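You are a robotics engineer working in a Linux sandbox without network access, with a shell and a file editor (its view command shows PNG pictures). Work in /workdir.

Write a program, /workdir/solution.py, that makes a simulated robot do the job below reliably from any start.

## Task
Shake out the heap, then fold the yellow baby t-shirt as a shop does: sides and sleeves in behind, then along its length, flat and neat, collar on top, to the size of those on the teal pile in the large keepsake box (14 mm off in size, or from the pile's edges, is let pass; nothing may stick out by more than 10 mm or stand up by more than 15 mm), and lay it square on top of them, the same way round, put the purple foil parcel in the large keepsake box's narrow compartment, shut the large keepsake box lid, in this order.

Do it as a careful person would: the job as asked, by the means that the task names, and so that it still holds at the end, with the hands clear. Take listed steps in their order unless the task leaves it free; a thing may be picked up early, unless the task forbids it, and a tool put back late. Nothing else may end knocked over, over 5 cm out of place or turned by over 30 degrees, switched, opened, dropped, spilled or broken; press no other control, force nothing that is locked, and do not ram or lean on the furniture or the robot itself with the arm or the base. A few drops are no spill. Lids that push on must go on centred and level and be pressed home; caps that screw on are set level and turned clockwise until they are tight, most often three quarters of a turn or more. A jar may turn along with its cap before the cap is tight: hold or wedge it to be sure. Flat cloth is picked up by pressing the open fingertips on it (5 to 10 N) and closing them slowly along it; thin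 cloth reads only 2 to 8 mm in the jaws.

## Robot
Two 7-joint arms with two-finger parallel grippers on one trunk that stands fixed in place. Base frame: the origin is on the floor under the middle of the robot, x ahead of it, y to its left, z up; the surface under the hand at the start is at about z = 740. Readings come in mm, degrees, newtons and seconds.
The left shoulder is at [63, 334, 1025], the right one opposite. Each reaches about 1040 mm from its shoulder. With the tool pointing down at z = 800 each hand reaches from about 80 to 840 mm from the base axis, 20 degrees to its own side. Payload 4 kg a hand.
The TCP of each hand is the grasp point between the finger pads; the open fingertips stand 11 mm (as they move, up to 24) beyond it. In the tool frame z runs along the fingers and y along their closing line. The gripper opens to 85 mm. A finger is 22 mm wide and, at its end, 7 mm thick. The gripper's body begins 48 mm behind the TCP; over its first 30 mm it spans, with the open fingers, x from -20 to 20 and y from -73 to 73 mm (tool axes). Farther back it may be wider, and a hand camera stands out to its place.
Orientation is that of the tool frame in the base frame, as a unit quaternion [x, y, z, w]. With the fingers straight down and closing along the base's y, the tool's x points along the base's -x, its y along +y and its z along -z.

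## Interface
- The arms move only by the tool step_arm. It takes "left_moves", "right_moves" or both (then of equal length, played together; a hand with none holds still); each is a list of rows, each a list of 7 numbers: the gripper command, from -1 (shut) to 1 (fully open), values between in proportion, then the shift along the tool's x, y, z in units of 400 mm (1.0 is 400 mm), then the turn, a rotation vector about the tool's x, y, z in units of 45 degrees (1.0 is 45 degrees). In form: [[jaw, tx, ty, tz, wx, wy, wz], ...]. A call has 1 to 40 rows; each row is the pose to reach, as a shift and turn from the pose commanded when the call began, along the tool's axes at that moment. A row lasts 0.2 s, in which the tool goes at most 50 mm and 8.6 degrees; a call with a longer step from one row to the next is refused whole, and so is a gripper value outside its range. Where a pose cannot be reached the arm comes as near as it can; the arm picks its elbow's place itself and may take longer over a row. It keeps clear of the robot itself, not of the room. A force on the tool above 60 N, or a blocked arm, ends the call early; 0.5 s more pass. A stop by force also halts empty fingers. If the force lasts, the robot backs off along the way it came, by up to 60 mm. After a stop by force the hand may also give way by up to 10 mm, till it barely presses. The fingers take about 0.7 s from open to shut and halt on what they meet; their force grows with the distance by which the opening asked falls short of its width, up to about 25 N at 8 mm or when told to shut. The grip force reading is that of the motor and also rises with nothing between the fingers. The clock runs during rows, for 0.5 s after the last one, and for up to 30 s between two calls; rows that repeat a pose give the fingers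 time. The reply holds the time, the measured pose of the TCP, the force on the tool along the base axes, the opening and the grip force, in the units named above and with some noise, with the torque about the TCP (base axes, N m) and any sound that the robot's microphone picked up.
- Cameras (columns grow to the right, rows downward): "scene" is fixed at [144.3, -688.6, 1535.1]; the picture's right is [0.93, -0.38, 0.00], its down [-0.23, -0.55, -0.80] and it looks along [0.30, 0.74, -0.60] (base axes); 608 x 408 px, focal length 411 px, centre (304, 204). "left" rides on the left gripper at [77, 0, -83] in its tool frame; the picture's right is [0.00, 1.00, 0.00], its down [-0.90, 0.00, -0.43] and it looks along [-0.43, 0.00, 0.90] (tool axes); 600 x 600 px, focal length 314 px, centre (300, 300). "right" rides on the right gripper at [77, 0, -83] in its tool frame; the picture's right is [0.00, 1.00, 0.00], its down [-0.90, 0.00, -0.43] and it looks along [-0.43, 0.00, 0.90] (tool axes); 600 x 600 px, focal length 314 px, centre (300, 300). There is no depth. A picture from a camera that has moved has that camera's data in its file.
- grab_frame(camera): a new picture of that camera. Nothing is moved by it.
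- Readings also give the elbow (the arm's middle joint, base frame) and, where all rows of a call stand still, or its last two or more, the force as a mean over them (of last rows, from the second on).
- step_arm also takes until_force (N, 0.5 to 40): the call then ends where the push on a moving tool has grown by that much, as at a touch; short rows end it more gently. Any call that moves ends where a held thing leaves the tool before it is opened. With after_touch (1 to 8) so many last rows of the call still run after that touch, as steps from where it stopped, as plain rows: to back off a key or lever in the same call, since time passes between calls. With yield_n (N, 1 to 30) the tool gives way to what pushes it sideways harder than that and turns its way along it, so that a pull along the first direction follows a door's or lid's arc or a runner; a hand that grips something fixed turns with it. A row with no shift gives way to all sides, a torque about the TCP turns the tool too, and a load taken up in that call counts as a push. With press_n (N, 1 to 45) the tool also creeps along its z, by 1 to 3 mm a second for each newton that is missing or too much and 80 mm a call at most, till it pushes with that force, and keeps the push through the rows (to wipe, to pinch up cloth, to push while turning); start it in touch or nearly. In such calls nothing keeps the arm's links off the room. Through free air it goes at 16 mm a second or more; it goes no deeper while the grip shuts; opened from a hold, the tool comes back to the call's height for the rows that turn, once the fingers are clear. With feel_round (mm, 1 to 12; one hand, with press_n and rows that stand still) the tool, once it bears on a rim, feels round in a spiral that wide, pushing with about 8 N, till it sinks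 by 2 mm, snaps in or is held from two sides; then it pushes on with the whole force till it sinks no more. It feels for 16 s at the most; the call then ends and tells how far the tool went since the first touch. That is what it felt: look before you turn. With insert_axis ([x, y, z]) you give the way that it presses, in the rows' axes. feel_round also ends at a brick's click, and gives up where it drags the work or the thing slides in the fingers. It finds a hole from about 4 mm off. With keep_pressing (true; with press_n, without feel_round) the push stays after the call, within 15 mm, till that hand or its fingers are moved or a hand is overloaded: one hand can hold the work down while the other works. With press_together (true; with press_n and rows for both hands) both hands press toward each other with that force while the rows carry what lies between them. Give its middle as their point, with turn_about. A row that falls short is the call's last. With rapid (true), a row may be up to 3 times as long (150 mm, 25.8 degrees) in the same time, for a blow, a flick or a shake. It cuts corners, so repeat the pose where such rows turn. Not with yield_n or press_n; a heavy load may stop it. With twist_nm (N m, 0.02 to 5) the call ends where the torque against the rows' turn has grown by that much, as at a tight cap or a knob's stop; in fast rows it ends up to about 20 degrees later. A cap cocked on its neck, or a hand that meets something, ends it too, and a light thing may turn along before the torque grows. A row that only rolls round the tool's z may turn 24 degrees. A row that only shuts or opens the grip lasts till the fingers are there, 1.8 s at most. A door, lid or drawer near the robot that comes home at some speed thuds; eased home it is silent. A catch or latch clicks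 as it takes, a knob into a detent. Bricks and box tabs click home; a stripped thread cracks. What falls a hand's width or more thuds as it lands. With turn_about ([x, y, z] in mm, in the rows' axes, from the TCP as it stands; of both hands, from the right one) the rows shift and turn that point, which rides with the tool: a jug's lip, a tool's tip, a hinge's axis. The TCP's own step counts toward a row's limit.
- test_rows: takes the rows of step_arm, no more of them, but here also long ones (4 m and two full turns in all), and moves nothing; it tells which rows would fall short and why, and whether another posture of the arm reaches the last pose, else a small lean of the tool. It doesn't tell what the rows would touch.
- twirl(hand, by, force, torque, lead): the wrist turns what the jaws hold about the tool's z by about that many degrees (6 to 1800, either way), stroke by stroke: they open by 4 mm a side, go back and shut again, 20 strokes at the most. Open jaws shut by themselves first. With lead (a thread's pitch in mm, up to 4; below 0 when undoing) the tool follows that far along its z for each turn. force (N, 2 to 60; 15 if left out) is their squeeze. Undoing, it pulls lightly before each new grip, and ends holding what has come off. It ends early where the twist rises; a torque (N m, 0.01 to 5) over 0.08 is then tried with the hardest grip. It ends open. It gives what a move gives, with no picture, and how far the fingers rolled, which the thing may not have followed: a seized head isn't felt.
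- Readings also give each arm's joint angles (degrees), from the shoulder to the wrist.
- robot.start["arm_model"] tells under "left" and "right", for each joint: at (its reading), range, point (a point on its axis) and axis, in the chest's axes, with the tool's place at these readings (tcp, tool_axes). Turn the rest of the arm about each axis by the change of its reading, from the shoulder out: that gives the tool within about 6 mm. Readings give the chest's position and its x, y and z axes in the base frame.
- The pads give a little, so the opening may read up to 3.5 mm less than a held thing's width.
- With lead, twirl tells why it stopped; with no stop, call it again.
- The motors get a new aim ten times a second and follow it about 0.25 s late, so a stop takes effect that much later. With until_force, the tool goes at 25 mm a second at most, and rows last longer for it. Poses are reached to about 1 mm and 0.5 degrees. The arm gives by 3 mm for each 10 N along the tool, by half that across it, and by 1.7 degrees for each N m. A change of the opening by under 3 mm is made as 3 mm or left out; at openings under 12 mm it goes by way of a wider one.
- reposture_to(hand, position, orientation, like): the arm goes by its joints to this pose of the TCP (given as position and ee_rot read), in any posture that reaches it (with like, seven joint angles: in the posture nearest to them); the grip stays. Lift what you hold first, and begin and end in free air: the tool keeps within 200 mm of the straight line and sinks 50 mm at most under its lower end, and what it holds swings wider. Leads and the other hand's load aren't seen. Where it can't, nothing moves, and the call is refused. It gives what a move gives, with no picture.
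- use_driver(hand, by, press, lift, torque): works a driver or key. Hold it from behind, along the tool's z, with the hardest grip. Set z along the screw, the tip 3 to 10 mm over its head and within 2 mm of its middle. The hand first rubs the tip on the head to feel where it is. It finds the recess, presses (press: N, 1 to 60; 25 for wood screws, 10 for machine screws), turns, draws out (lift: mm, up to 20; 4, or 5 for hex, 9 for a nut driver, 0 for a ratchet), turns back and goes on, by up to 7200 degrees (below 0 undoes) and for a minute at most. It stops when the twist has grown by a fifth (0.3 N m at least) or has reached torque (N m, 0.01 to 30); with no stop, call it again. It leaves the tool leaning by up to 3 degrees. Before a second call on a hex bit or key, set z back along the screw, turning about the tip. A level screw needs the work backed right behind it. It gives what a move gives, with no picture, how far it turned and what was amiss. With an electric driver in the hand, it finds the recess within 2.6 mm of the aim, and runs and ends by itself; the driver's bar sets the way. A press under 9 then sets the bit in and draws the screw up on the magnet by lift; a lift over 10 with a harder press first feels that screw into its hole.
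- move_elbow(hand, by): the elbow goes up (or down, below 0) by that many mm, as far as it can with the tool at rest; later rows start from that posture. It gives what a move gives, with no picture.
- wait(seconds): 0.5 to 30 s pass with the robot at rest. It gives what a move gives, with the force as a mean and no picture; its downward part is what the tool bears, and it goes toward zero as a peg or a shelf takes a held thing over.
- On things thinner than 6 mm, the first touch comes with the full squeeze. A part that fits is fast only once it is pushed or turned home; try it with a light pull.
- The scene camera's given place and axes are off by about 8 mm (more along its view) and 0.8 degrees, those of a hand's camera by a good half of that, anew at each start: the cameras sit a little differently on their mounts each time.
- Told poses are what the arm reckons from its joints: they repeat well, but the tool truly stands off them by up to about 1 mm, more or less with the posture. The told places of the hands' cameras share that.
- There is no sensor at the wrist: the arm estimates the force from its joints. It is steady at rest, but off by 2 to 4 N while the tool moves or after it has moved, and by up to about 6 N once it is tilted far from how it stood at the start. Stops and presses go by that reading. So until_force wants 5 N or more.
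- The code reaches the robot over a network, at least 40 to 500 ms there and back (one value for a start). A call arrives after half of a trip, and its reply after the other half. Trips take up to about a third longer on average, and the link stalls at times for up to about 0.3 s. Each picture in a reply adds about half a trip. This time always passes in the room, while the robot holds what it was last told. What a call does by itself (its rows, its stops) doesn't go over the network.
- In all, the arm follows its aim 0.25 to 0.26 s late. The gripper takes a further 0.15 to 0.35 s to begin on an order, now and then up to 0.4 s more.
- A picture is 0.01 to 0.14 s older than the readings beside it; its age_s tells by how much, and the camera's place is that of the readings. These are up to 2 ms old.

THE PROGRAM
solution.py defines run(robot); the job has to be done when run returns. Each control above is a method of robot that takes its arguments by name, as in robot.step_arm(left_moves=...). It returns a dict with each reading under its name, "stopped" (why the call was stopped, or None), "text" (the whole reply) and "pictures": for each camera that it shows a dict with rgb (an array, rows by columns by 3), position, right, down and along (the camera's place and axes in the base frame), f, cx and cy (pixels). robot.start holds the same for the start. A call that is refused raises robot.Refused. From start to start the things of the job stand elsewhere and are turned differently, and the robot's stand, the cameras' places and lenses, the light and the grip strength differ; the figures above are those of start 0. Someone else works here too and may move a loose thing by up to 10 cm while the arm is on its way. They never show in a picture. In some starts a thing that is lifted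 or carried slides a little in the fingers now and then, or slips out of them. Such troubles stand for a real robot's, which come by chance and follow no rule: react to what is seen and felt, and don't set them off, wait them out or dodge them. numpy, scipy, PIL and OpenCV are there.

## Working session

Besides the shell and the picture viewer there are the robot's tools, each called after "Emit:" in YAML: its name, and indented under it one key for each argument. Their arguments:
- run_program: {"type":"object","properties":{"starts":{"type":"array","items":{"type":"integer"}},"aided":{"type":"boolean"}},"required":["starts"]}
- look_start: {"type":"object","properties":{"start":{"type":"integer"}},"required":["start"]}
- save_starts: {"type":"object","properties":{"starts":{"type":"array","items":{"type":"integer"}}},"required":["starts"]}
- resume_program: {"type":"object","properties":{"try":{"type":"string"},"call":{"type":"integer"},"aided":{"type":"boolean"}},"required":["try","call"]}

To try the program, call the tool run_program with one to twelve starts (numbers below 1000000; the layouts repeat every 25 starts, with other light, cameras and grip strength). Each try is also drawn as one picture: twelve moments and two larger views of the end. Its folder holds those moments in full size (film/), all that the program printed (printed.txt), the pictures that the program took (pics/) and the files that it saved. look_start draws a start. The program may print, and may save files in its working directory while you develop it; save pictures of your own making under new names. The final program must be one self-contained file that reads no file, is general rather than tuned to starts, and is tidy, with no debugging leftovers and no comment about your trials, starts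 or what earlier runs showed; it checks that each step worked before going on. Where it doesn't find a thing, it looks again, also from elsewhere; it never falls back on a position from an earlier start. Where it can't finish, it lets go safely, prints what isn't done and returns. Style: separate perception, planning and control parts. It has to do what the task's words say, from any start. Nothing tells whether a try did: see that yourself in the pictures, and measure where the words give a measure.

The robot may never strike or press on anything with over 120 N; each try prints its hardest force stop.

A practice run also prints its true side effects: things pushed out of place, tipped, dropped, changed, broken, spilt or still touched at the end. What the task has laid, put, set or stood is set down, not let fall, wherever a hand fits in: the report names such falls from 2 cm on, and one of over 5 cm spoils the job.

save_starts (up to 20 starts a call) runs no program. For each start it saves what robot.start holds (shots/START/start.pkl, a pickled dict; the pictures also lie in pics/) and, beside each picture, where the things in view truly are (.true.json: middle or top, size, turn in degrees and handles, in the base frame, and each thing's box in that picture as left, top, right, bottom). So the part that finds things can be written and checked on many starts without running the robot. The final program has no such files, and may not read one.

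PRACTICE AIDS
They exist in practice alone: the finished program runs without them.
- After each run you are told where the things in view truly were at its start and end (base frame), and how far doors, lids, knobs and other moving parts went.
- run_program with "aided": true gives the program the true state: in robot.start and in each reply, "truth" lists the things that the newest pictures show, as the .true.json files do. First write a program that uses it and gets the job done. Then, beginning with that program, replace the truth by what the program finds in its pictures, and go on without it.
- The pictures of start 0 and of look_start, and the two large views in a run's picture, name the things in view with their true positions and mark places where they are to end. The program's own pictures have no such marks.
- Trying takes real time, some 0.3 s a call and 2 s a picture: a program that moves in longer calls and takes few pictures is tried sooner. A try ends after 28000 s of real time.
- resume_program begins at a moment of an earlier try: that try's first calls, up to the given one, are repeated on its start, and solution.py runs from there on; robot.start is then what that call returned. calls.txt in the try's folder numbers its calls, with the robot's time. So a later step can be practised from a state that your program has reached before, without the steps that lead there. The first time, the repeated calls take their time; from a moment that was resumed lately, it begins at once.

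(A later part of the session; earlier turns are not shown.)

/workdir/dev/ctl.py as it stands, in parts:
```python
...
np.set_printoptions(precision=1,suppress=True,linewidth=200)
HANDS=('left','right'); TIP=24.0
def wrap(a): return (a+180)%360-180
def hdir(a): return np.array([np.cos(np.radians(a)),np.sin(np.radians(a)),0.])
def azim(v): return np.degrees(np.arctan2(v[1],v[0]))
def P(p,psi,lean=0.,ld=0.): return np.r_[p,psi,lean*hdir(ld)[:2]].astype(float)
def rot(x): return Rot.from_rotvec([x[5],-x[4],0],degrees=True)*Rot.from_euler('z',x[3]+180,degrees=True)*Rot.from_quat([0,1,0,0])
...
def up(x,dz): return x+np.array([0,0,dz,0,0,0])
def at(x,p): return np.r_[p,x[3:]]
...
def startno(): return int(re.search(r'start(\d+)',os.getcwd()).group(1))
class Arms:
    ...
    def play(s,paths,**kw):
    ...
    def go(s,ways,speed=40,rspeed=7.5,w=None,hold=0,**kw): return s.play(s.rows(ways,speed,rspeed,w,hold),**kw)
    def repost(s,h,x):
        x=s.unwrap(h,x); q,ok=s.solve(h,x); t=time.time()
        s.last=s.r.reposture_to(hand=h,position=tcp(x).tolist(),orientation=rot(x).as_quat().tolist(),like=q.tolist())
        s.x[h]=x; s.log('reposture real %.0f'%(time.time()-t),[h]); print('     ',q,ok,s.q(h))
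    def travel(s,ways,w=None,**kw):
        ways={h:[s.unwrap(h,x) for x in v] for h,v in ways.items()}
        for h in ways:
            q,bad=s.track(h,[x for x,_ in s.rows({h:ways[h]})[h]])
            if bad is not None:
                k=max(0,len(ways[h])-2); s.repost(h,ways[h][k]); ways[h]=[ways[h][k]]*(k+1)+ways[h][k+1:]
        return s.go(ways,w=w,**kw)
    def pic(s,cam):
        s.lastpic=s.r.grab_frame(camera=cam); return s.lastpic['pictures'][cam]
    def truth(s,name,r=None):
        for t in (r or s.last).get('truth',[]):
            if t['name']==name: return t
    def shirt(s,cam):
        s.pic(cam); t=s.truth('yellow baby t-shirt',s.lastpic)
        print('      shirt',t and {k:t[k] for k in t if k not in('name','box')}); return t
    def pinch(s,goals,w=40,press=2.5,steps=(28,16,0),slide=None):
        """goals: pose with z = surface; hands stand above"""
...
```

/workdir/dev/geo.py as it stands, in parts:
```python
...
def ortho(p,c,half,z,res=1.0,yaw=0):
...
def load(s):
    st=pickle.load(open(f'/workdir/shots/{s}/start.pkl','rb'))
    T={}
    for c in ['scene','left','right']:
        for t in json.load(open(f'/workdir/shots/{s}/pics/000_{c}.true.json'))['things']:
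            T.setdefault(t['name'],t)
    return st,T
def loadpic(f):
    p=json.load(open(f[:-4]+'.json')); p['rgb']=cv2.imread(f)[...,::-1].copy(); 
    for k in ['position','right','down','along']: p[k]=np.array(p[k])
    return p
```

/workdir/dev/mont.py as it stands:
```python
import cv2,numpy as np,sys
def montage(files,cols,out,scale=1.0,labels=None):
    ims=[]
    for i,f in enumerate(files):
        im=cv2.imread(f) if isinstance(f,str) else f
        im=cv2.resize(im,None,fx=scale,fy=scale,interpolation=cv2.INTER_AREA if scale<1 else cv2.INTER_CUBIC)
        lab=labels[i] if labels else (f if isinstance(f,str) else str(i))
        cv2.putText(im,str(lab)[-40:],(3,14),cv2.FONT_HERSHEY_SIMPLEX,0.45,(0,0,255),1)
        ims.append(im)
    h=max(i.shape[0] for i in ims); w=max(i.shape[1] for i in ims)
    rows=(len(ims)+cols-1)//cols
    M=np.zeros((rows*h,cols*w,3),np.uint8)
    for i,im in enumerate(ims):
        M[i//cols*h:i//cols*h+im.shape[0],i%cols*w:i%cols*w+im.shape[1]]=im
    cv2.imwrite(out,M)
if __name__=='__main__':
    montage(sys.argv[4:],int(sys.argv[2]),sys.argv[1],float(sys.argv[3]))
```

View /workdir/view/a.png

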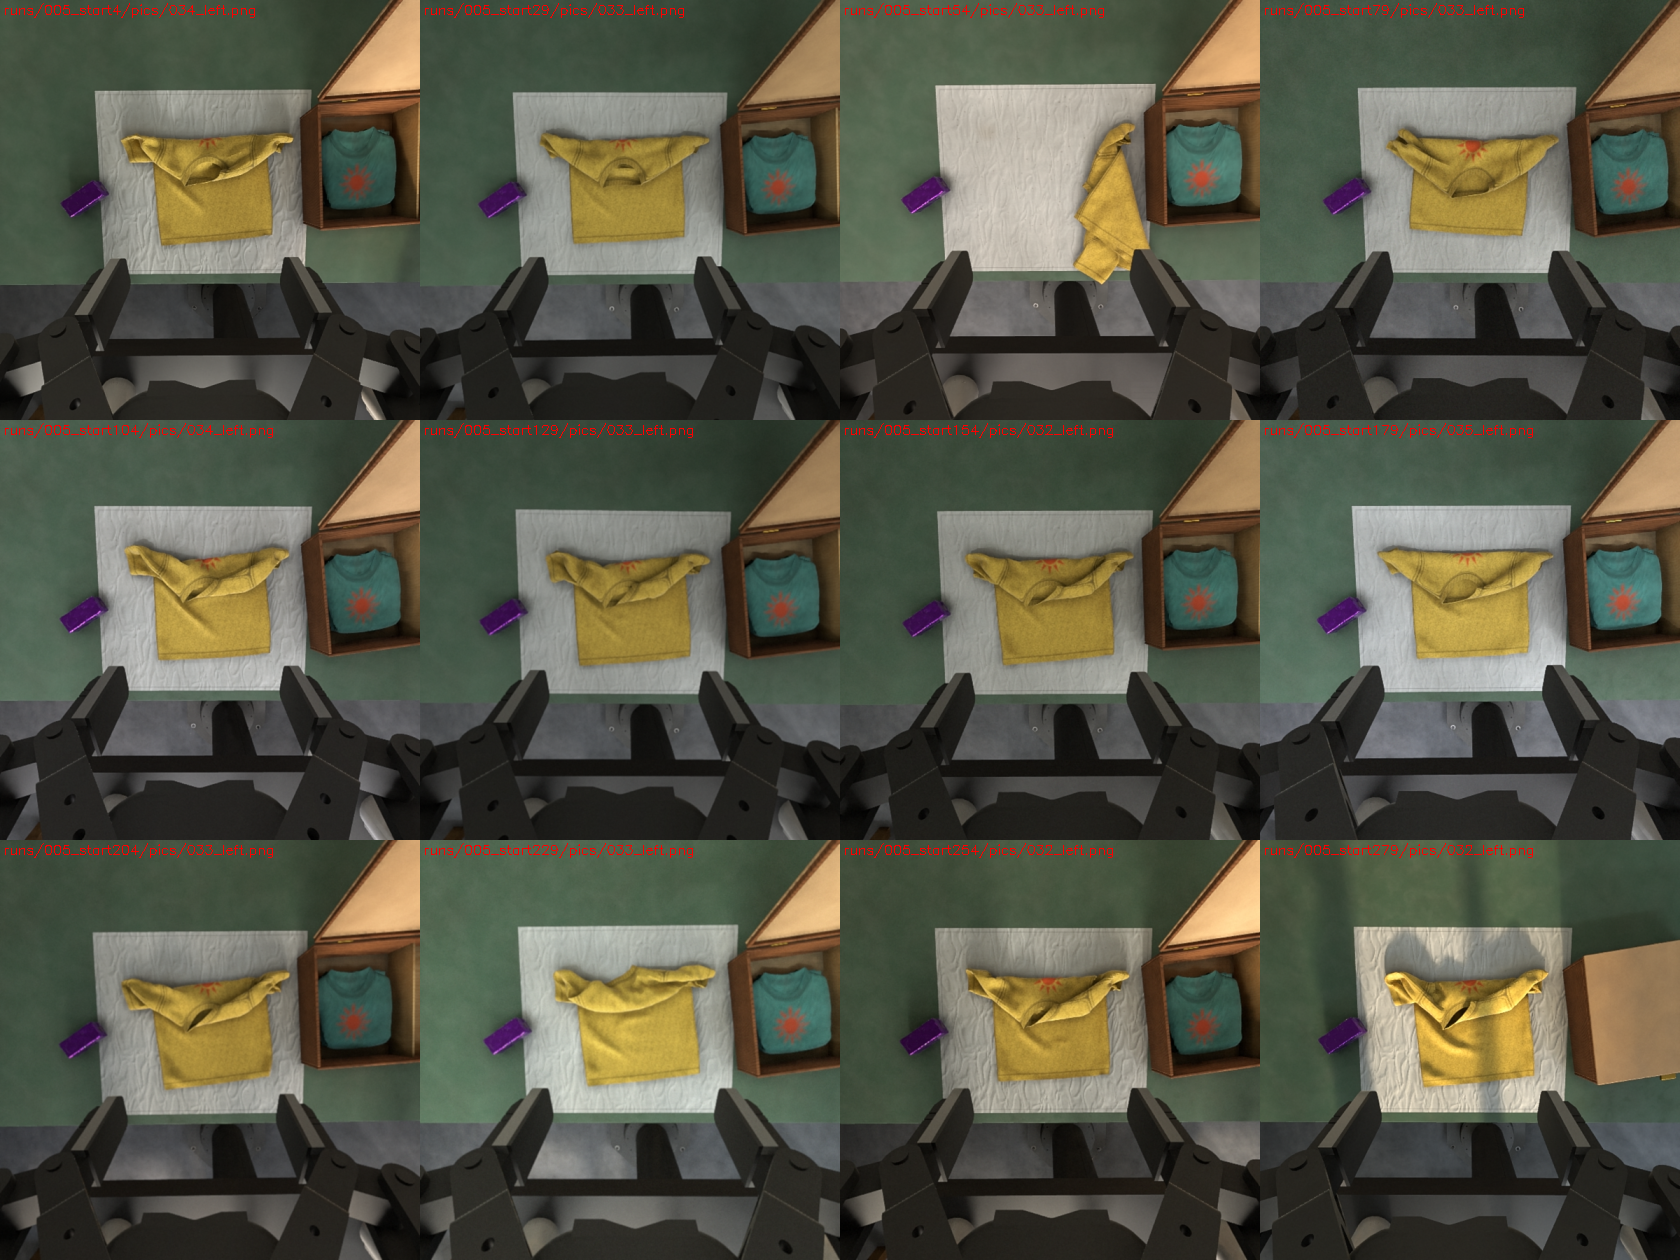

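View /workdir/runs/005_start279/film.png

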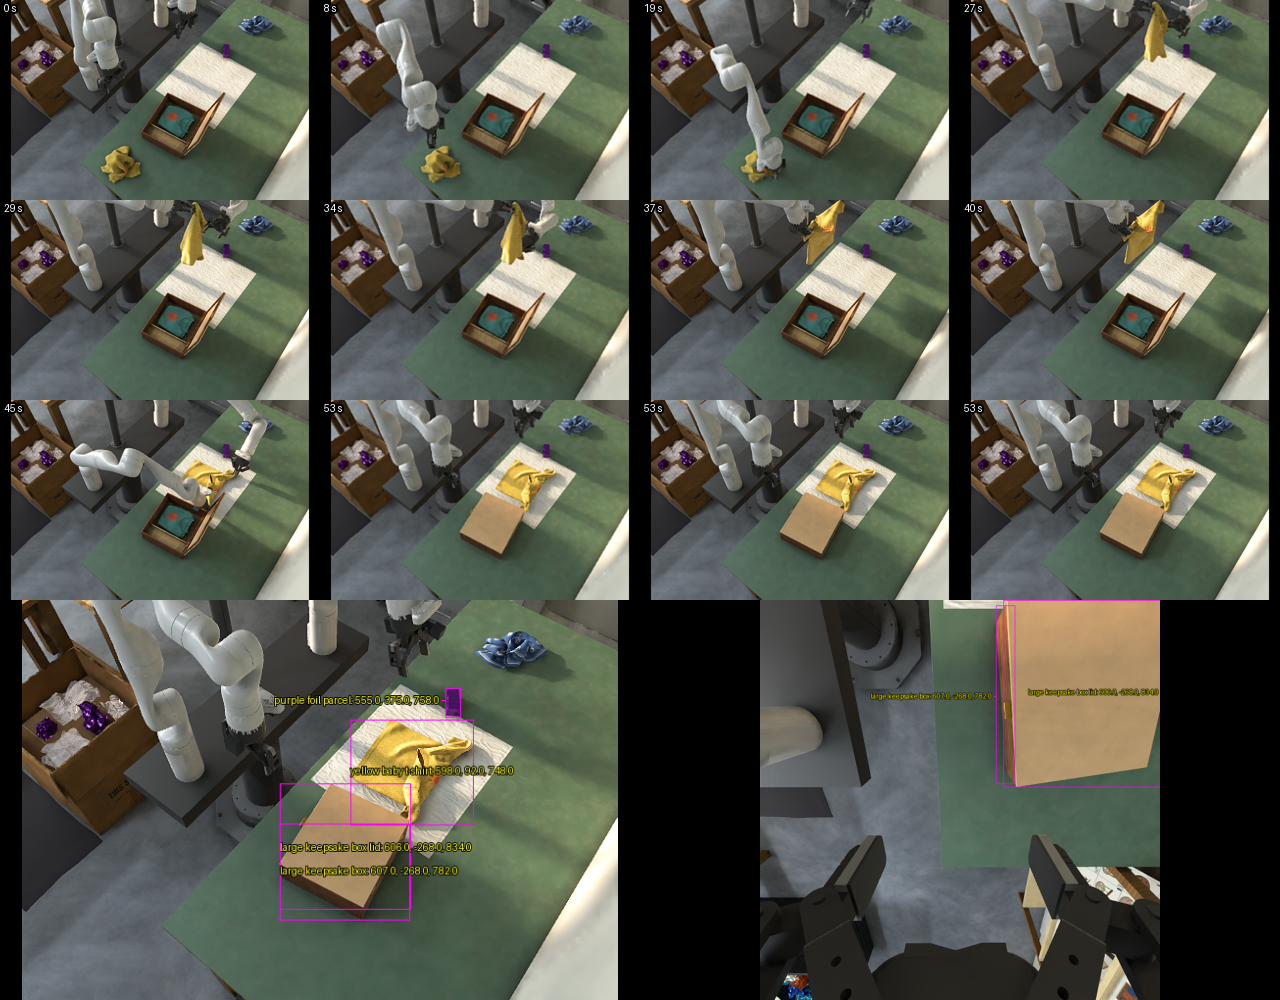

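```bash
cd /workdir; cat > dev/t4.py <<'E'
import sys; sys.path.insert(0,'/workdir/dev')
from geo import *
for s in range(25):
    st,T=load(s)
    if s==0:
        for k,v in T.items(): print(k,v)
    b=T['large keepsake box']; p=T['purple foil parcel']; h=T['yellow baby t-shirt']
    g=lambda t:[int(v) for v in t.get('centre',t.get('top'))[:2]]
    print(s,'box',g(b),b.get('yaw',b.get('turn')),'parcel',g(p),p.get('yaw',p.get('turn')),'heap',g(h),[ (k[:10],g(v)) for k,v in T.items() if 'scarf' in k])
E
python3 dev/t4.py; ls runs/003_start0/pics runs/004_start4/pics | tr '\n' ' '
```

```text
yellow baby t-shirt {'name': 'yellow baby t-shirt', 'centre': [531.0, -338.0, 772.0], 'corners': [[462.0, -252.0, 746.0], [491.0, -423.0, 745.0], [596.0, -402.0, 742.0], [621.0, -265.0, 748.0]], 'top_z': 849.0, 'own_corners': [[484.0, -292.0, 742.0], [507.0, -327.0, 742.0], [501.0, -426.0, 745.0], [613.0, -280.0, 741.0]], 'lies_open': 0.25, 'neck': [594.0, -404.0, 749.0], 'box': [366, 324, 464, 408]}
purple foil parcel {'name': 'purple foil parcel', 'centre': [548.0, 708.0, 758.0], 'size': [90.0, 40.0, 36.0], 'yaw': 36.0, 'tilt': 0, 'foot_top_z': [740.0, 776.0], 'box': [255, 127, 276, 145]}
large keepsake box's narrow compartment {'name': "large keepsake box's narrow compartment", 'top': [505.0, -117.0, 782.0], 'size': [63.0, 230.0], 'yaw': -94.0}
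large keepsake box lid {'name': 'large keepsake box lid', 'centre': [668.0, -27.0, 942.0], 'handles': [[689.0, -28.0, 1067.0]], 'moves': 'turns', 'axis': [0.07, 1.0, 0.0], 'pivot': [633.0, -24.0, 824.0], 'now': 102.0, 'shut_open': [0.0, 102.0], 'box': [363, 123, 459, 272]}
folded teal t-shirt {'name': 'folded teal t-shirt', 'centre': [511.0, 16.0, 774.0], 'size': [163.0, 178.0, 20.0], 'yaw': -94.0, 'tilt': 0, 'foot_top_z': [764.0, 784.0], 'box': [297, 227, 371, 276]}
runs/003_start0/pics: 000_left.json 000_left.png 000_right.json 000_right.png 000_scene.json 000_scene.png 002_right.json 002_right.png 004_right.json 004_right.png 007_right.json 007_right.png 008_scene.json 008_scene.png 015_scene.json 015_scene.png 016_right.json 016_right.png 017_left.json 017_left.png  runs/004_start4/pics: 000_left.json 000_left.png 000_right.json 000_right.png 000_scene.json 000_scene.png 003_right.json 003_right.png 005_right.json 005_right.png 010_right.json 010_right.png 013_left.json 013_left.png 014_scene.json 014_scene.png 016_left.json 016_left.png 019_left.json 019_left.png Traceback (most recent call last):
  File "/workdir/dev/t4.py", line 7, in <module>
    b=T['large keepsake box']; p=T['purple foil parcel']; h=T['yellow baby t-shirt']
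      ~^^^^^^^^^^^^^^^^^^^^^^
KeyError: 'large keepsake box'
```

```bash
cd /workdir; cat > dev/t4.py <<'E'
import sys; sys.path.insert(0,'/workdir/dev')
from geo import *
ims=[]
for s in range(25):
    st,T=load(s)
    b=T['folded teal t-shirt']; p=T.get('purple foil parcel'); h=T.get('yellow baby t-shirt')
    g=lambda t:t and [int(v) for v in t.get('centre',t.get('top'))[:2]]
    print(s,'pile',g(b),b.get('yaw'),'parcel',g(p),p and p.get('yaw'),'heap',g(h))
    im=ortho(st['pictures']['scene'],(580,100),(450,950),740,res=5)
    for x in range(200,1001,200):
        cv2.line(im,(0,int((1030-x)/5)),(6,int((1030-x)/5)),(0,0,255),1)
    for y in range(-800,1001,200):
        cv2.line(im,(int((1050-y)/5),0),(int((1050-y)/5),12 if y else 180),(0,0,255),1)
    ims.append(im)
from mont import montage
montage(ims,4,'view/a.png',1.0)
E
python3 dev/t4.py; python3 dev/mont.py view/b.png 2 1.2 runs/003_start0/pics/002_right.png runs/004_start4/pics/003_right.png
```

```text
0 pile [511, 16] -94.0 parcel [548, 708] 36.0 heap [531, -338]Traceback (most recent call last):
  File "/workdir/dev/t4.py", line 6, in <module>
    b=T['folded teal t-shirt']; p=T.get('purple foil parcel'); h=T.get('yellow baby t-shirt')
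      ~^^^^^^^^^^^^^^^^^^^^^^^
KeyError: 'folded teal t-shirt'
```

View /workdir/view/a.png

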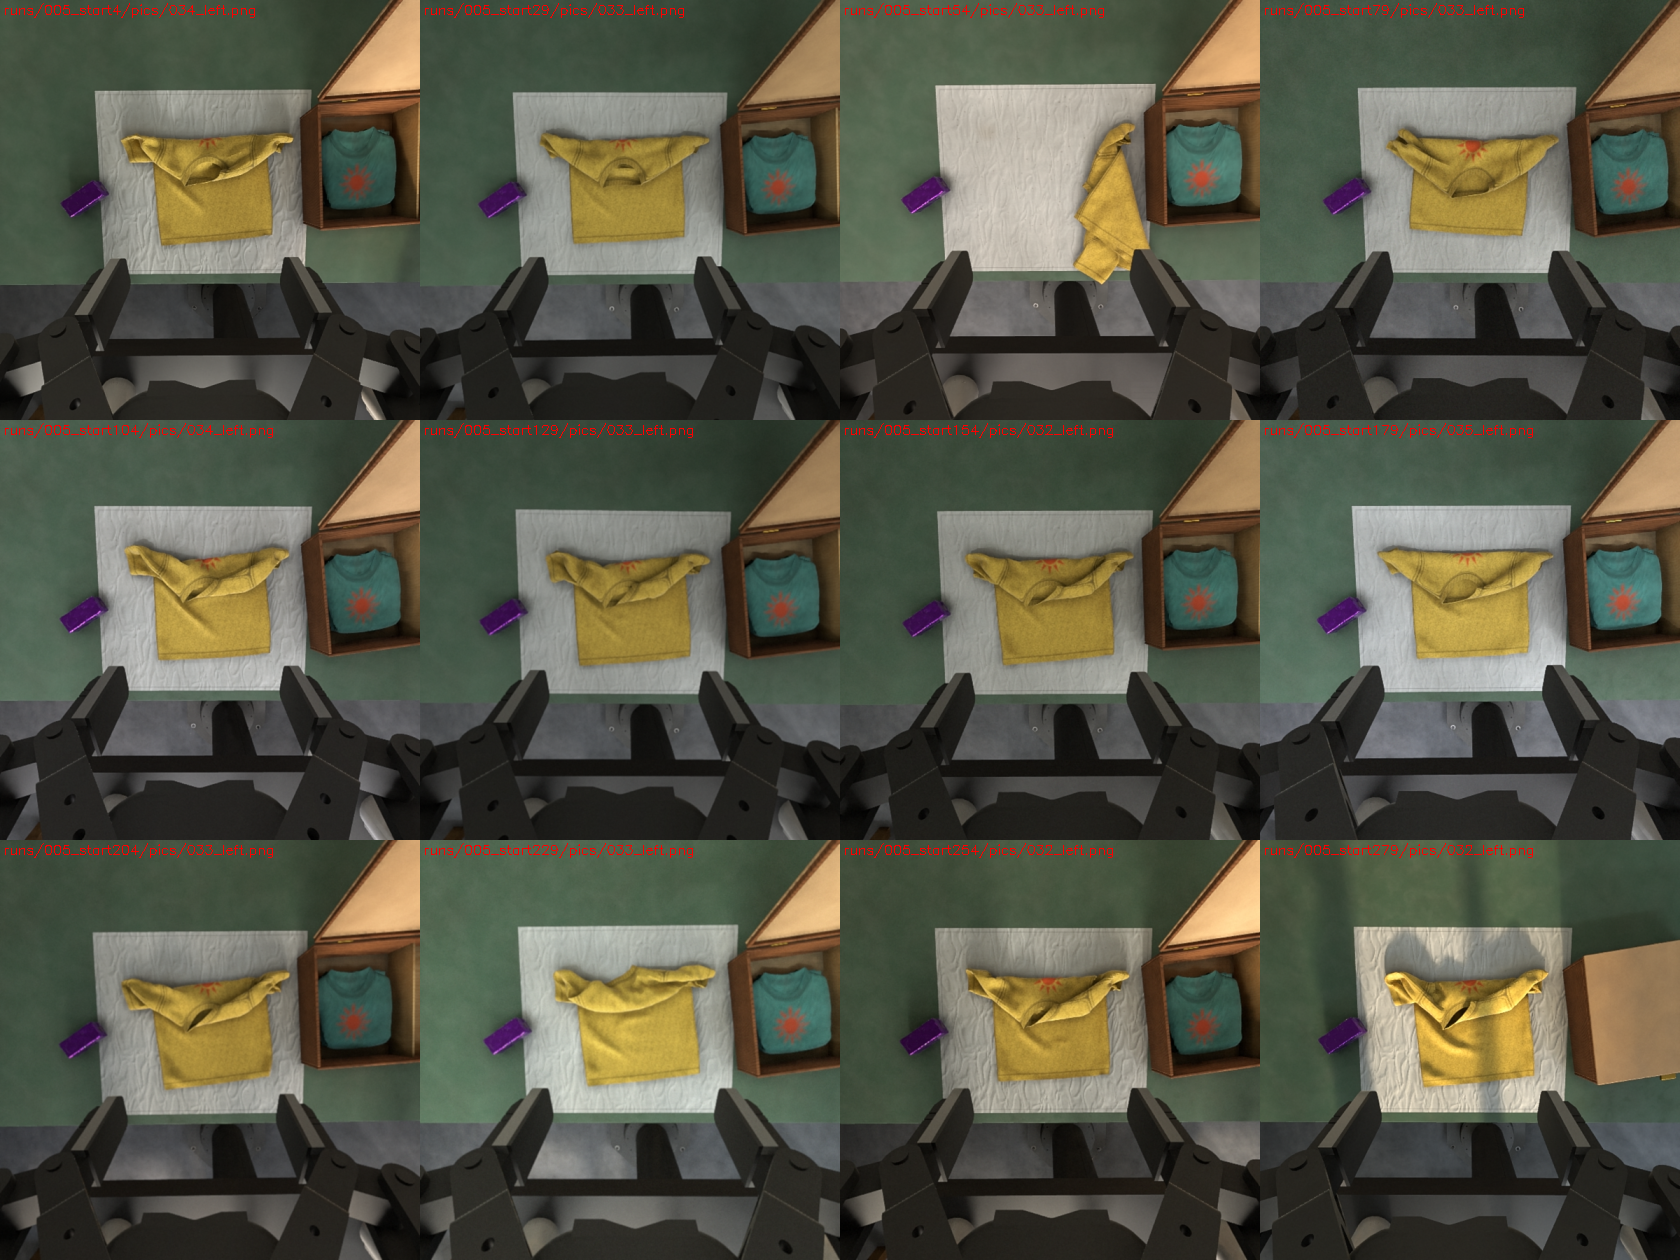

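View /workdir/view/b.png

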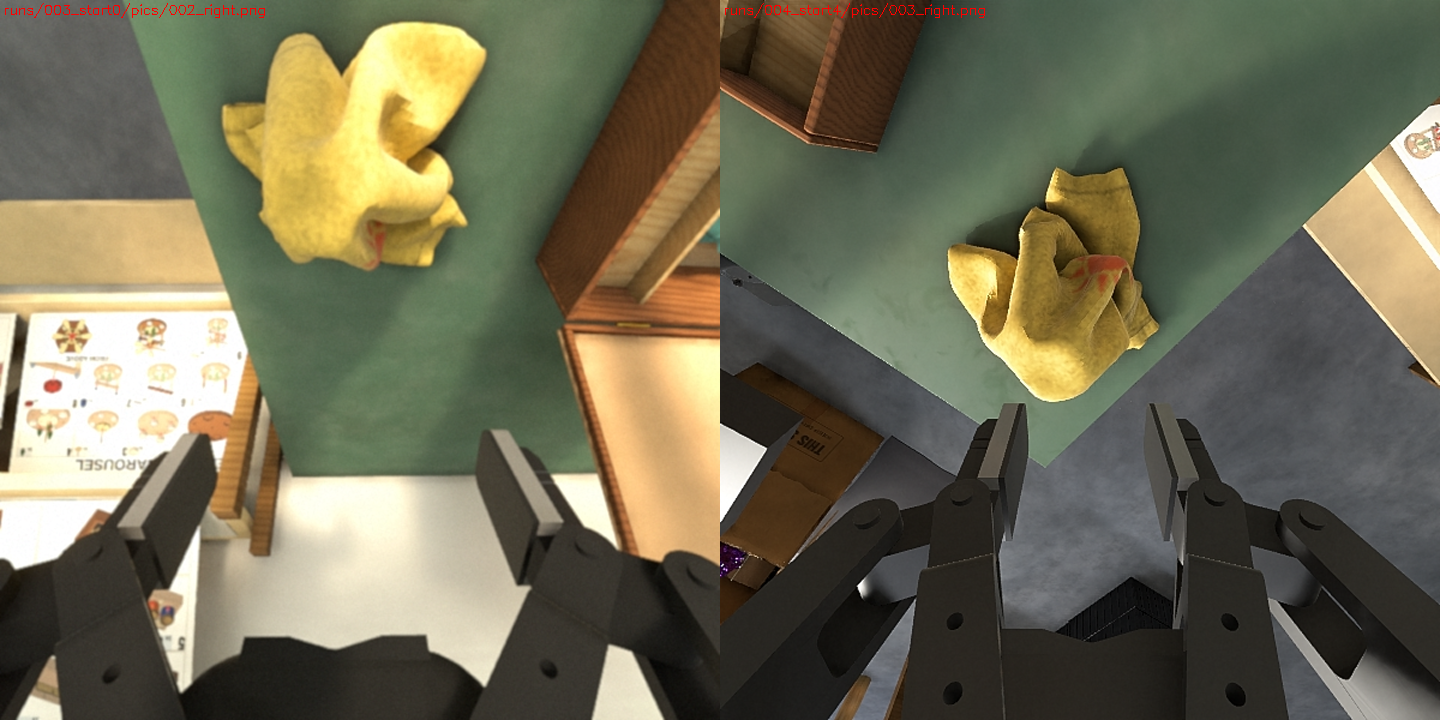

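```bash
cd /workdir; cat > dev/t4.py <<'E'
import sys; sys.path.insert(0,'/workdir/dev')
from geo import *
ims=[]
for s in range(25):
    st,T=load(s)
    b=T.get('folded teal t-shirt'); n=T.get("large keepsake box's narrow compartment"); p=T.get('purple foil parcel'); h=T.get('yellow baby t-shirt')
    g=lambda t:t and [int(v) for v in t.get('centre',t.get('top'))[:2]]
    print(s,'pile',g(b),'nar',g(n),n and n.get('yaw'),'parcel',g(p),p and p.get('yaw'),'heap',g(h))
    im=ortho(st['pictures']['scene'],(580,100),(450,950),740,res=5)
    for x in range(200,1001,200):
        cv2.line(im,(0,int((1030-x)/5)),(6,int((1030-x)/5)),(0,0,255),1)
    for y in range(-800,1001,200):
        cv2.line(im,(int((1050-y)/5),0),(int((1050-y)/5),12 if y else 180),(0,0,255),1)
    ims.append(im)
from mont import montage
montage(ims,4,'view/c.png',1.0)
E
python3 dev/t4.py
```

```text
0 pile [511, 16] nar [505, -117] -94.0 parcel [548, 708] 36.0 heap [531, -338]
1 pile None nar [547, -316] -107.0 parcel [514, 462] -50.0 heap [590, -591]
2 pile None nar [616, -281] -85.0 parcel [560, 490] -177.0 heap [479, -527]
3 pile None nar [497, -208] -117.0 parcel [482, 519] -99.0 heap [444, -505]
4 pile None nar [626, -361] -82.0 parcel [555, 375] 124.0 heap [523, -605]
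5 pile [513, -149] nar [577, -266] -63.0 parcel [464, 485] 50.0 heap [561, -514]
6 pile None nar [608, -382] -89.0 parcel [541, 458] -4.0 heap [478, -602]
7 pile None nar [602, -278] -78.0 parcel [579, 473] -36.0 heap [523, -474]
8 pile None nar [543, -525] -76.0 parcel [462, 224] 38.0 heap [476, -741]
9 pile None nar [597, -270] -97.0 parcel [591, 515] -88.0 heap [533, -493]
10 pile None nar [538, -173] -99.0 parcel [483, 579] 152.0 heap [488, -467]
11 pile None nar [584, -511] -89.0 parcel [523, 241] 82.0 heap [557, -712]
12 pile None nar [667, -259] -81.0 parcel [630, 536] 161.0 heap [621, -508]
13 pile None nar [561, -326] -92.0 parcel [555, 499] 12.0 heap [458, -519]
14 pile [376, -317] nar [416, -444] -74.0 parcel [423, 278] 43.0 heap [399, -679]
15 pile None nar [613, -282] -92.0 parcel [625, 472] -156.0 heap [598, -505]
16 pile None nar [435, 44] -88.0 parcel [375, 814] -73.0 heap [347, -197]
17 pile None nar [465, -341] -111.0 parcel [484, 436] 119.0 heap [530, -593]
18 pile None nar [466, -255] -102.0 parcel [430, 560] -156.0 heap [500, -493]
19 pile None nar [555, -175] -74.0 parcel [493, 596] -172.0 heap [487, -445]
20 pile None nar [503, -279] -79.0 parcel [460, 544] -137.0 heap [417, -458]
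21 pile None nar [568, -295] -94.0 parcel [522, 495] 97.0 heap [491, -549]
22 pile None nar [573, -426] -80.0 parcel [526, 393] -150.0 heap [473, -601]
23 pile None nar [636, -291] -69.0 parcel [586, 419] -58.0 heap [465, -517]
24 pile None nar [519, -205] -85.0 parcel [445, 520] 162.0 heap [495, -427]
```

View /workdir/view/c.png

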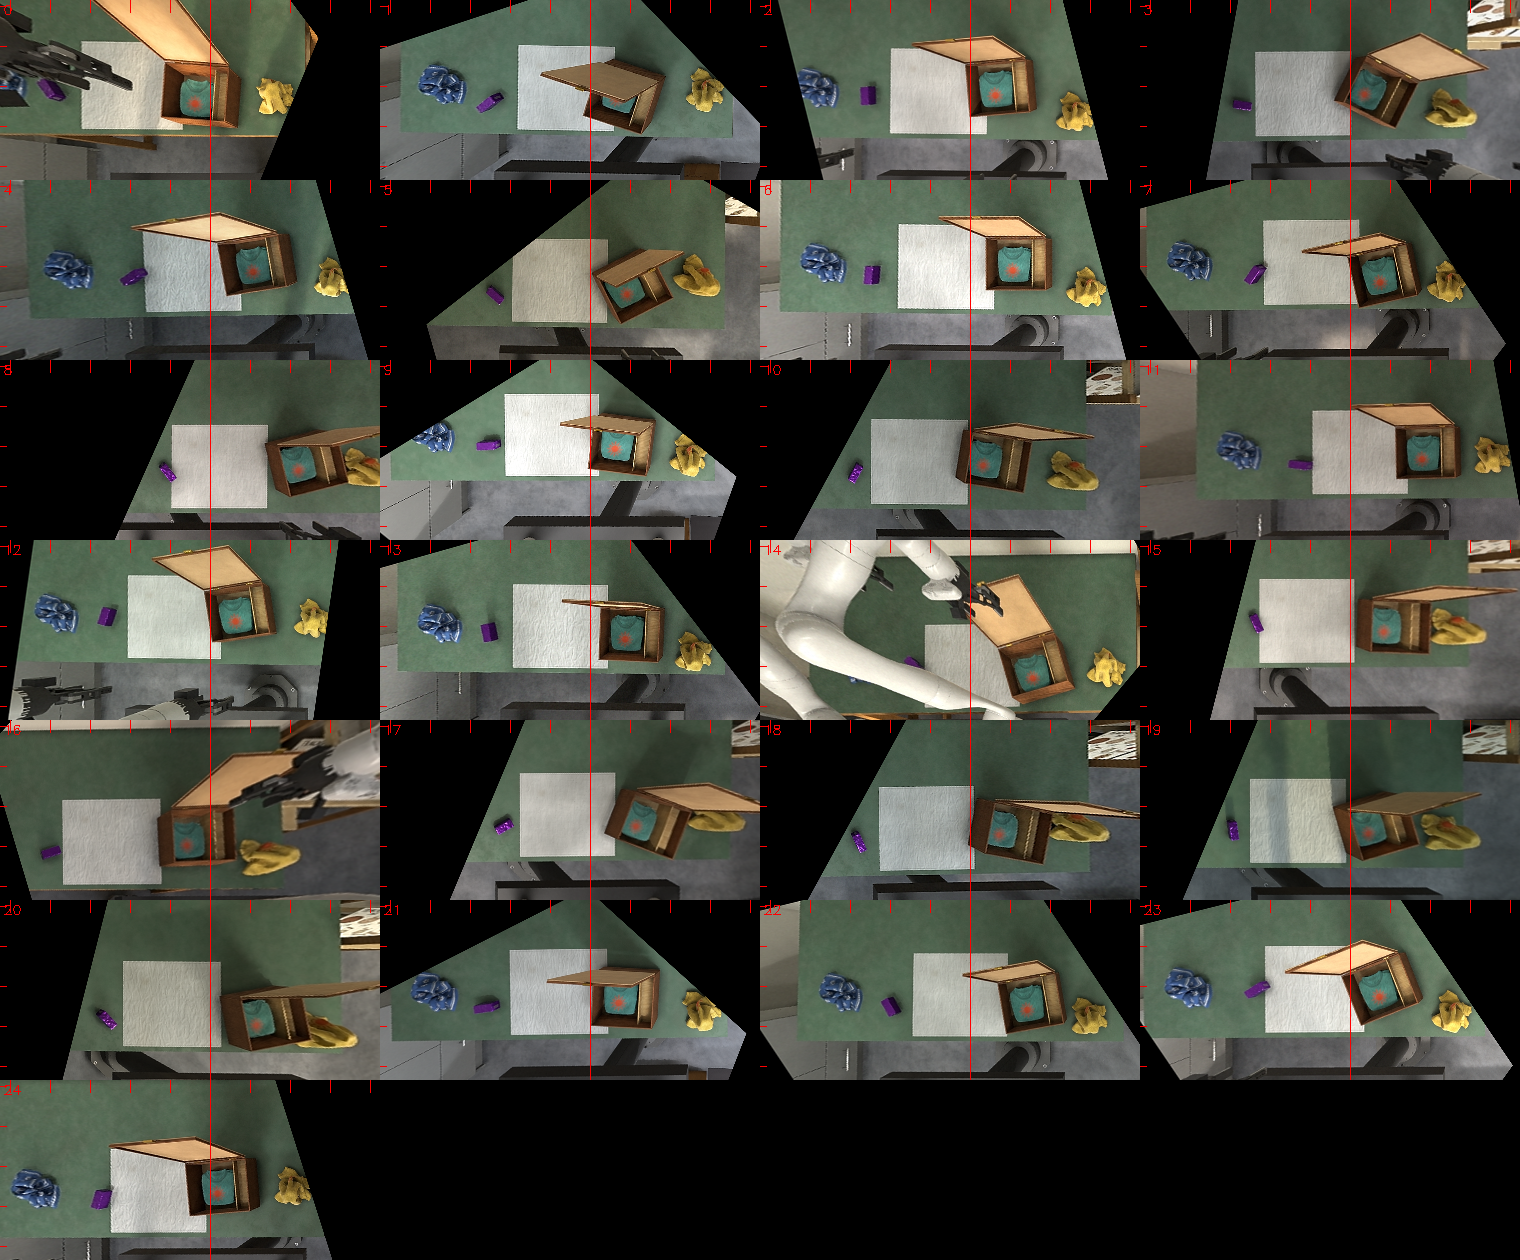

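```bash
cd /workdir; cat > dev/t5.py <<'E'
import sys,glob; sys.path.insert(0,'/workdir/dev')
from geo import *
from mont import montage
ims=[]
for s,f in [(0,'003_start0/pics/002_right'),(4,'004_start4/pics/003_right'),(6,None),(17,None),(22,None),(4,'004_start4/pics/005_right')]:
    st,T=load(s); h=T['yellow baby t-shirt']; c=np.array(h['centre']); n=np.array(h['neck'])-c; hy=np.degrees(np.arctan2(n[1],n[0]))
    f='runs/'+f+'.png' if f else sorted(glob.glob(f'runs/004_start{s}/pics/*_right.png'))[1]
    p=loadpic(f); im=ortho(p,c,150,744,res=0.6,yaw=hy)
    u=np.array([np.cos(np.radians(hy)),np.sin(np.radians(hy)),0]); v=np.array([-u[1],u[0],0])
    for i,q in enumerate(h['own_corners']+[h['neck'],p['position']]):
        d=np.array(q)-c; cv2.circle(im,(int((150-d@v)/.6),int((150-d@u)/.6)),4,(0,0,255) if i<5 else (255,0,0),1)
    print(s,hy,[(round((np.array(q)-c)@u),round((np.array(q)-c)@v),q[2]) for q in h['own_corners']+[h['neck'],list(p['position'])]])
    ims.append(im)
montage(ims,3,'view/a.png')
E
python3 dev/t5.py
```

```text
0 -46.33221985386964 [(-66, -2, 742.0), (-25, -10, 742.0), (43, -82, 745.0), (15, 99, 741.0), (91, 0, 749.0), (-85, -90, np.float64(1042.9))]
4 -68.78203042322139 [(-66, -4, 742.0), (-25, -11, 742.0), (45, -83, 745.0), (14, 99, 741.0), (91, 0, 749.0), (-17, 97, np.float64(1082.7))]
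6 -79.91940201245768 [(-66, -2, 742.0), (-25, -10, 742.0), (43, -83, 745.0), (15, 99, 741.0), (91, 0, 749.0), (-136, -107, np.float64(1259.8))]
17 -62.59242456218159 [(-67, -3, 742.0), (-25, -11, 742.0), (44, -82, 745.0), (14, 99, 741.0), (91, 0, 749.0), (-152, -51, np.float64(1225.3))]
22 -53.00472885729286 [(-66, -3, 742.0), (-25, -10, 742.0), (44, -82, 745.0), (15, 99, 741.0), (91, 0, 749.0), (-145, 17, np.float64(1232.2))]
4 -68.78203042322139 [(-66, -4, 742.0), (-25, -11, 742.0), (45, -83, 745.0), (14, 99, 741.0), (91, 0, 749.0), (-23, 165, np.float64(868.2))]
```

View /workdir/view/a.png

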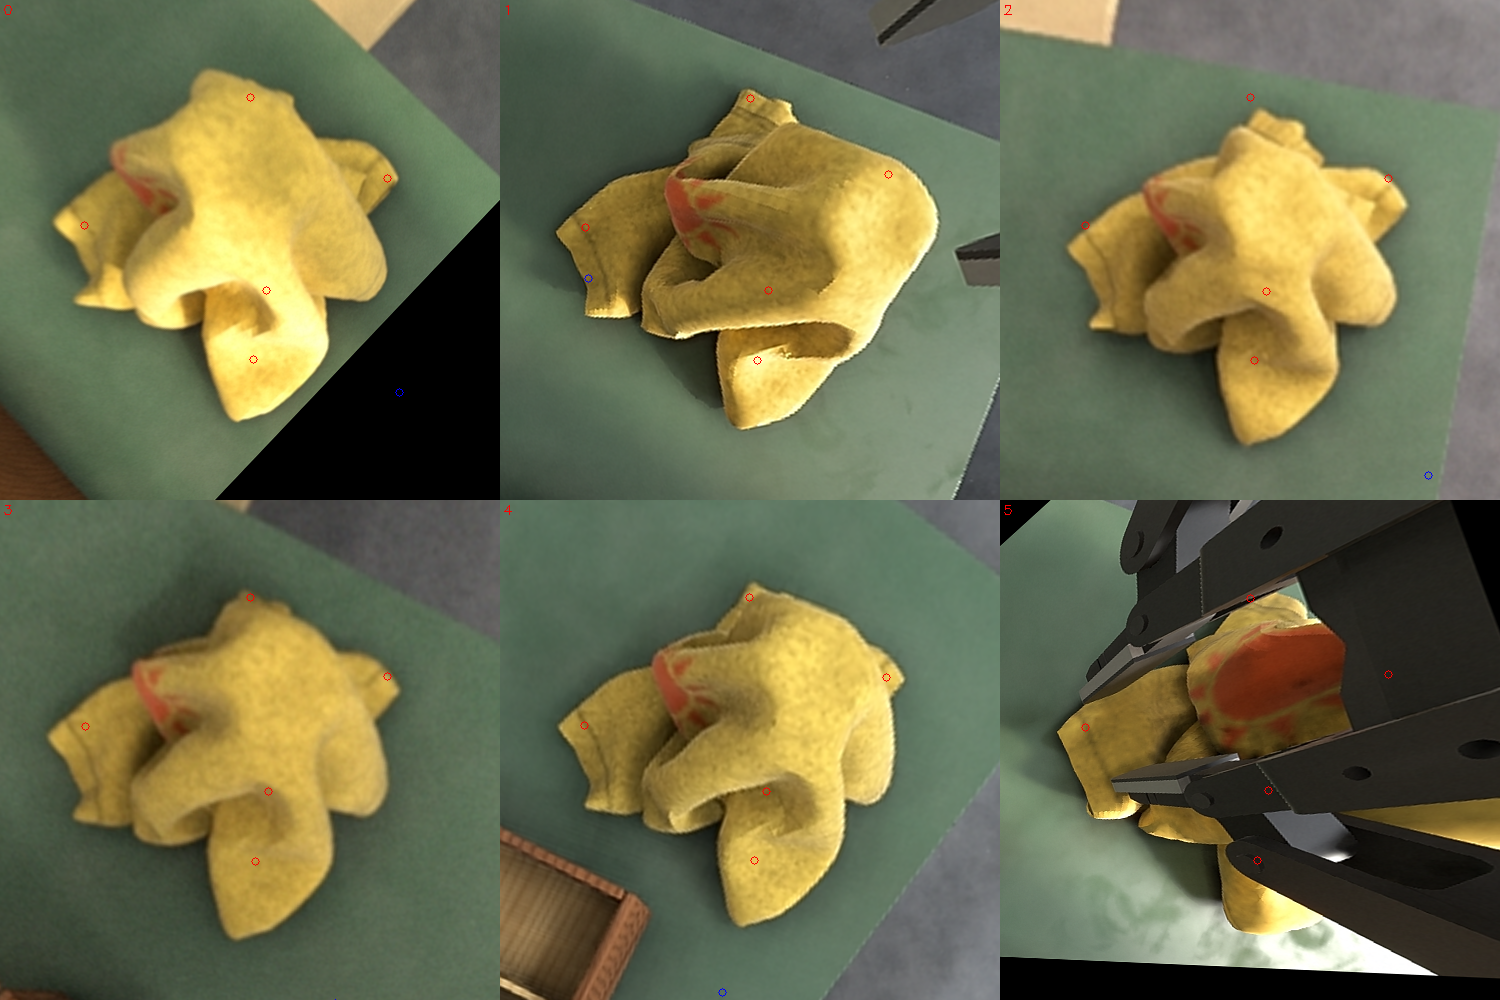

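```bash
cd /workdir; python3 - <<'E'
import re
s=open('dev/ctl.py').read()
s=s.replace("HANDS=('left','right'); TIP=24.0","""HANDS=('left','right'); TIP=24.0
def print(*a,**k):
    with open('log.txt','a') as f: f.write(' '.join(str(x) for x in a)+'\\n')
def runno(): return int(os.path.basename(os.getcwd()).split('_')[0])""")
open('dev/ctl.py','w').write(s)
E
cp solution.py dev/exp005.py
cat > solution.py <<'E'
import sys,os; sys.path.insert(0,'/workdir/dev')
from ctl import *
def run(robot):
    A=Arms(robot); V=startno()//25-1
    E,YC=315,90
    t=A.truth('yellow baby t-shirt'); c=np.array(t['centre']); hy=azim(np.array(t['neck'])-c)
    u,v=hdir(hy),hdir(hy+90)
    g=c+u*38-v*78; g[2]=741
    psi=hy+100
    A.repost('right',P([g[0]-80,g[1],1080],psi))
    A.repost('left',P([450,330,1080],-90))
    A.travel({'right':[P([g[0],g[1],900],psi)],'left':[P([450,300,1000],-90,45,-90)]},w={'right':40})
    A.pic('right')
    A.pinch({'right':P(g,psi)},w=40)
    A.pic('right')
    H=P([450,40,1290],90,55,70)
    A.go({'right':[P([g[0]-20,g[1],900],psi),P([430,g[1]+30,1200],psi,30,-10),P([400,-250,1290],60,55,40),H],
          'left':[A.x['left'],P([450,300,1000],-90,60,-90),P([450,280,980],-90,80,-90),P([450,260,940],-90,90,-90)]},speed=48,hold=5)
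    A.pic('scene'); t=A.shirt('left')
    o=np.array(t['own_corners']); tip=o[3]+[0,0,12]
    G=P(tip+[0,-20,0],-90,90,-90)
    A.go({'left':[at(G,G[:3]+[0,90,0]),G]},w=60,speed=30); A.shirt('left')
    A.play({'left':[(G,0)]*2})
    D=np.linalg.norm(A.x['left'][:3]-A.x['right'][:3]); print('D',D)
    x0=E+100
    L=P([x0,YC+D/2,1150],-90,20,-90); R=P([x0,YC-D/2,1150],90,20,90)
    A.go({'left':[L],'right':[R]},hold=1)
    sh=[(50,0,0),(50,0,0),(-50,0,0),(50,0,0),(-50,0,0),(50,0,0),(0,0,0),(0,0,0)]
    A.play({h:[(at(X,X[:3]+d),0) for d in sh] for h,X in (('left',L),('right',R))},rapid=True)
    A.shirt('scene')
    if V%2==0: way=[(E+380,1120),(E+380,1030),(E+130,790),(E+80,765),(E+70,750)]
    else: way=[(E-10,1100),(E+10,1030),(E+250,790),(E+300,765),(E+310,750)]
    A.go({'left':[P([x,YC+D/2,z],-90,10,-90) for x,z in way],'right':[P([x,YC-D/2,z],90,10,90) for x,z in way]},speed=40)
    A.play({h:[(A.x[h],45)] for h in HANDS})
    def look():
        A.go({'left':[up(A.x['left'],80),P([E+190,YC+50,1080],-20,0,0)+[0,0,0,0,20,0]],'right':[up(A.x['right'],80),P([E+40,YC-300,1000],60)]},w=60,speed=48)
        return A.shirt('left')
    t=look()
    o=np.array(t['own_corners'])[:2]; o=o[np.argsort(-o[:,1])]; o[:,2]=741
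    out=hdir(azim(o[0]-o[1])-90)*(1 if V%2==0 else -1); ac=hdir(azim(o[0]-o[1])); a=azim(ac)-90
    if V//2%2==0: G={'left':P(o[0]+out*2-ac*5,a-90),'right':P(o[1]+out*2+ac*5,a+90)}
    else: G={'left':P(o[0]-ac*5,a),'right':P(o[1]+ac*5,a)}
    A.go({h:[up(G[h],110)] for h in HANDS},w=40,speed=48); A.pic('left'); A.pic('right')
    A.pinch(G,w=40); A.pic('left'); A.pic('right')
    D=np.linalg.norm(G['left'][:3]-G['right'][:3]); print('D',D)
    def both(way,speed=40,**k): A.go({h:[P([x,YC+sg*D/2,z],G[h][3]-a) for x,z in way] for h,sg in (('left',1),('right',-1))},speed=speed,**k)
    both([(E+260,900),(E+100,1130)] if V%2==0 else [(E+130,900),(E+100,1130)])
    sh=[(50,0,0),(50,0,0),(-50,0,0),(50,0,0),(-50,0,0),(50,0,0),(0,0,0),(0,0,0)]
    if V//4==2: sh=[(0,y,0) for y,_,_ in sh]
    A.play({h:[(at(A.x[h],A.x[h][:3]+d),0) for d in sh] for h in HANDS},rapid=True)
    A.shirt('scene')
    if V//4==1: both([(E+0,1120),(E+20,1050),(E+300,790),(E+365,760),(E+380,746)])
    else: both([(E-50,1100),(E-50,950),(E+60,830),(E+300,775),(E+365,755),(E+380,746)])
    A.play({h:[(A.x[h],40)] for h in HANDS})
    t=look(); A.pic('scene')
    sys.stdout.write('%d open %s\n'%(V,t['lies_open']))
E
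```

```text
(no output)
```

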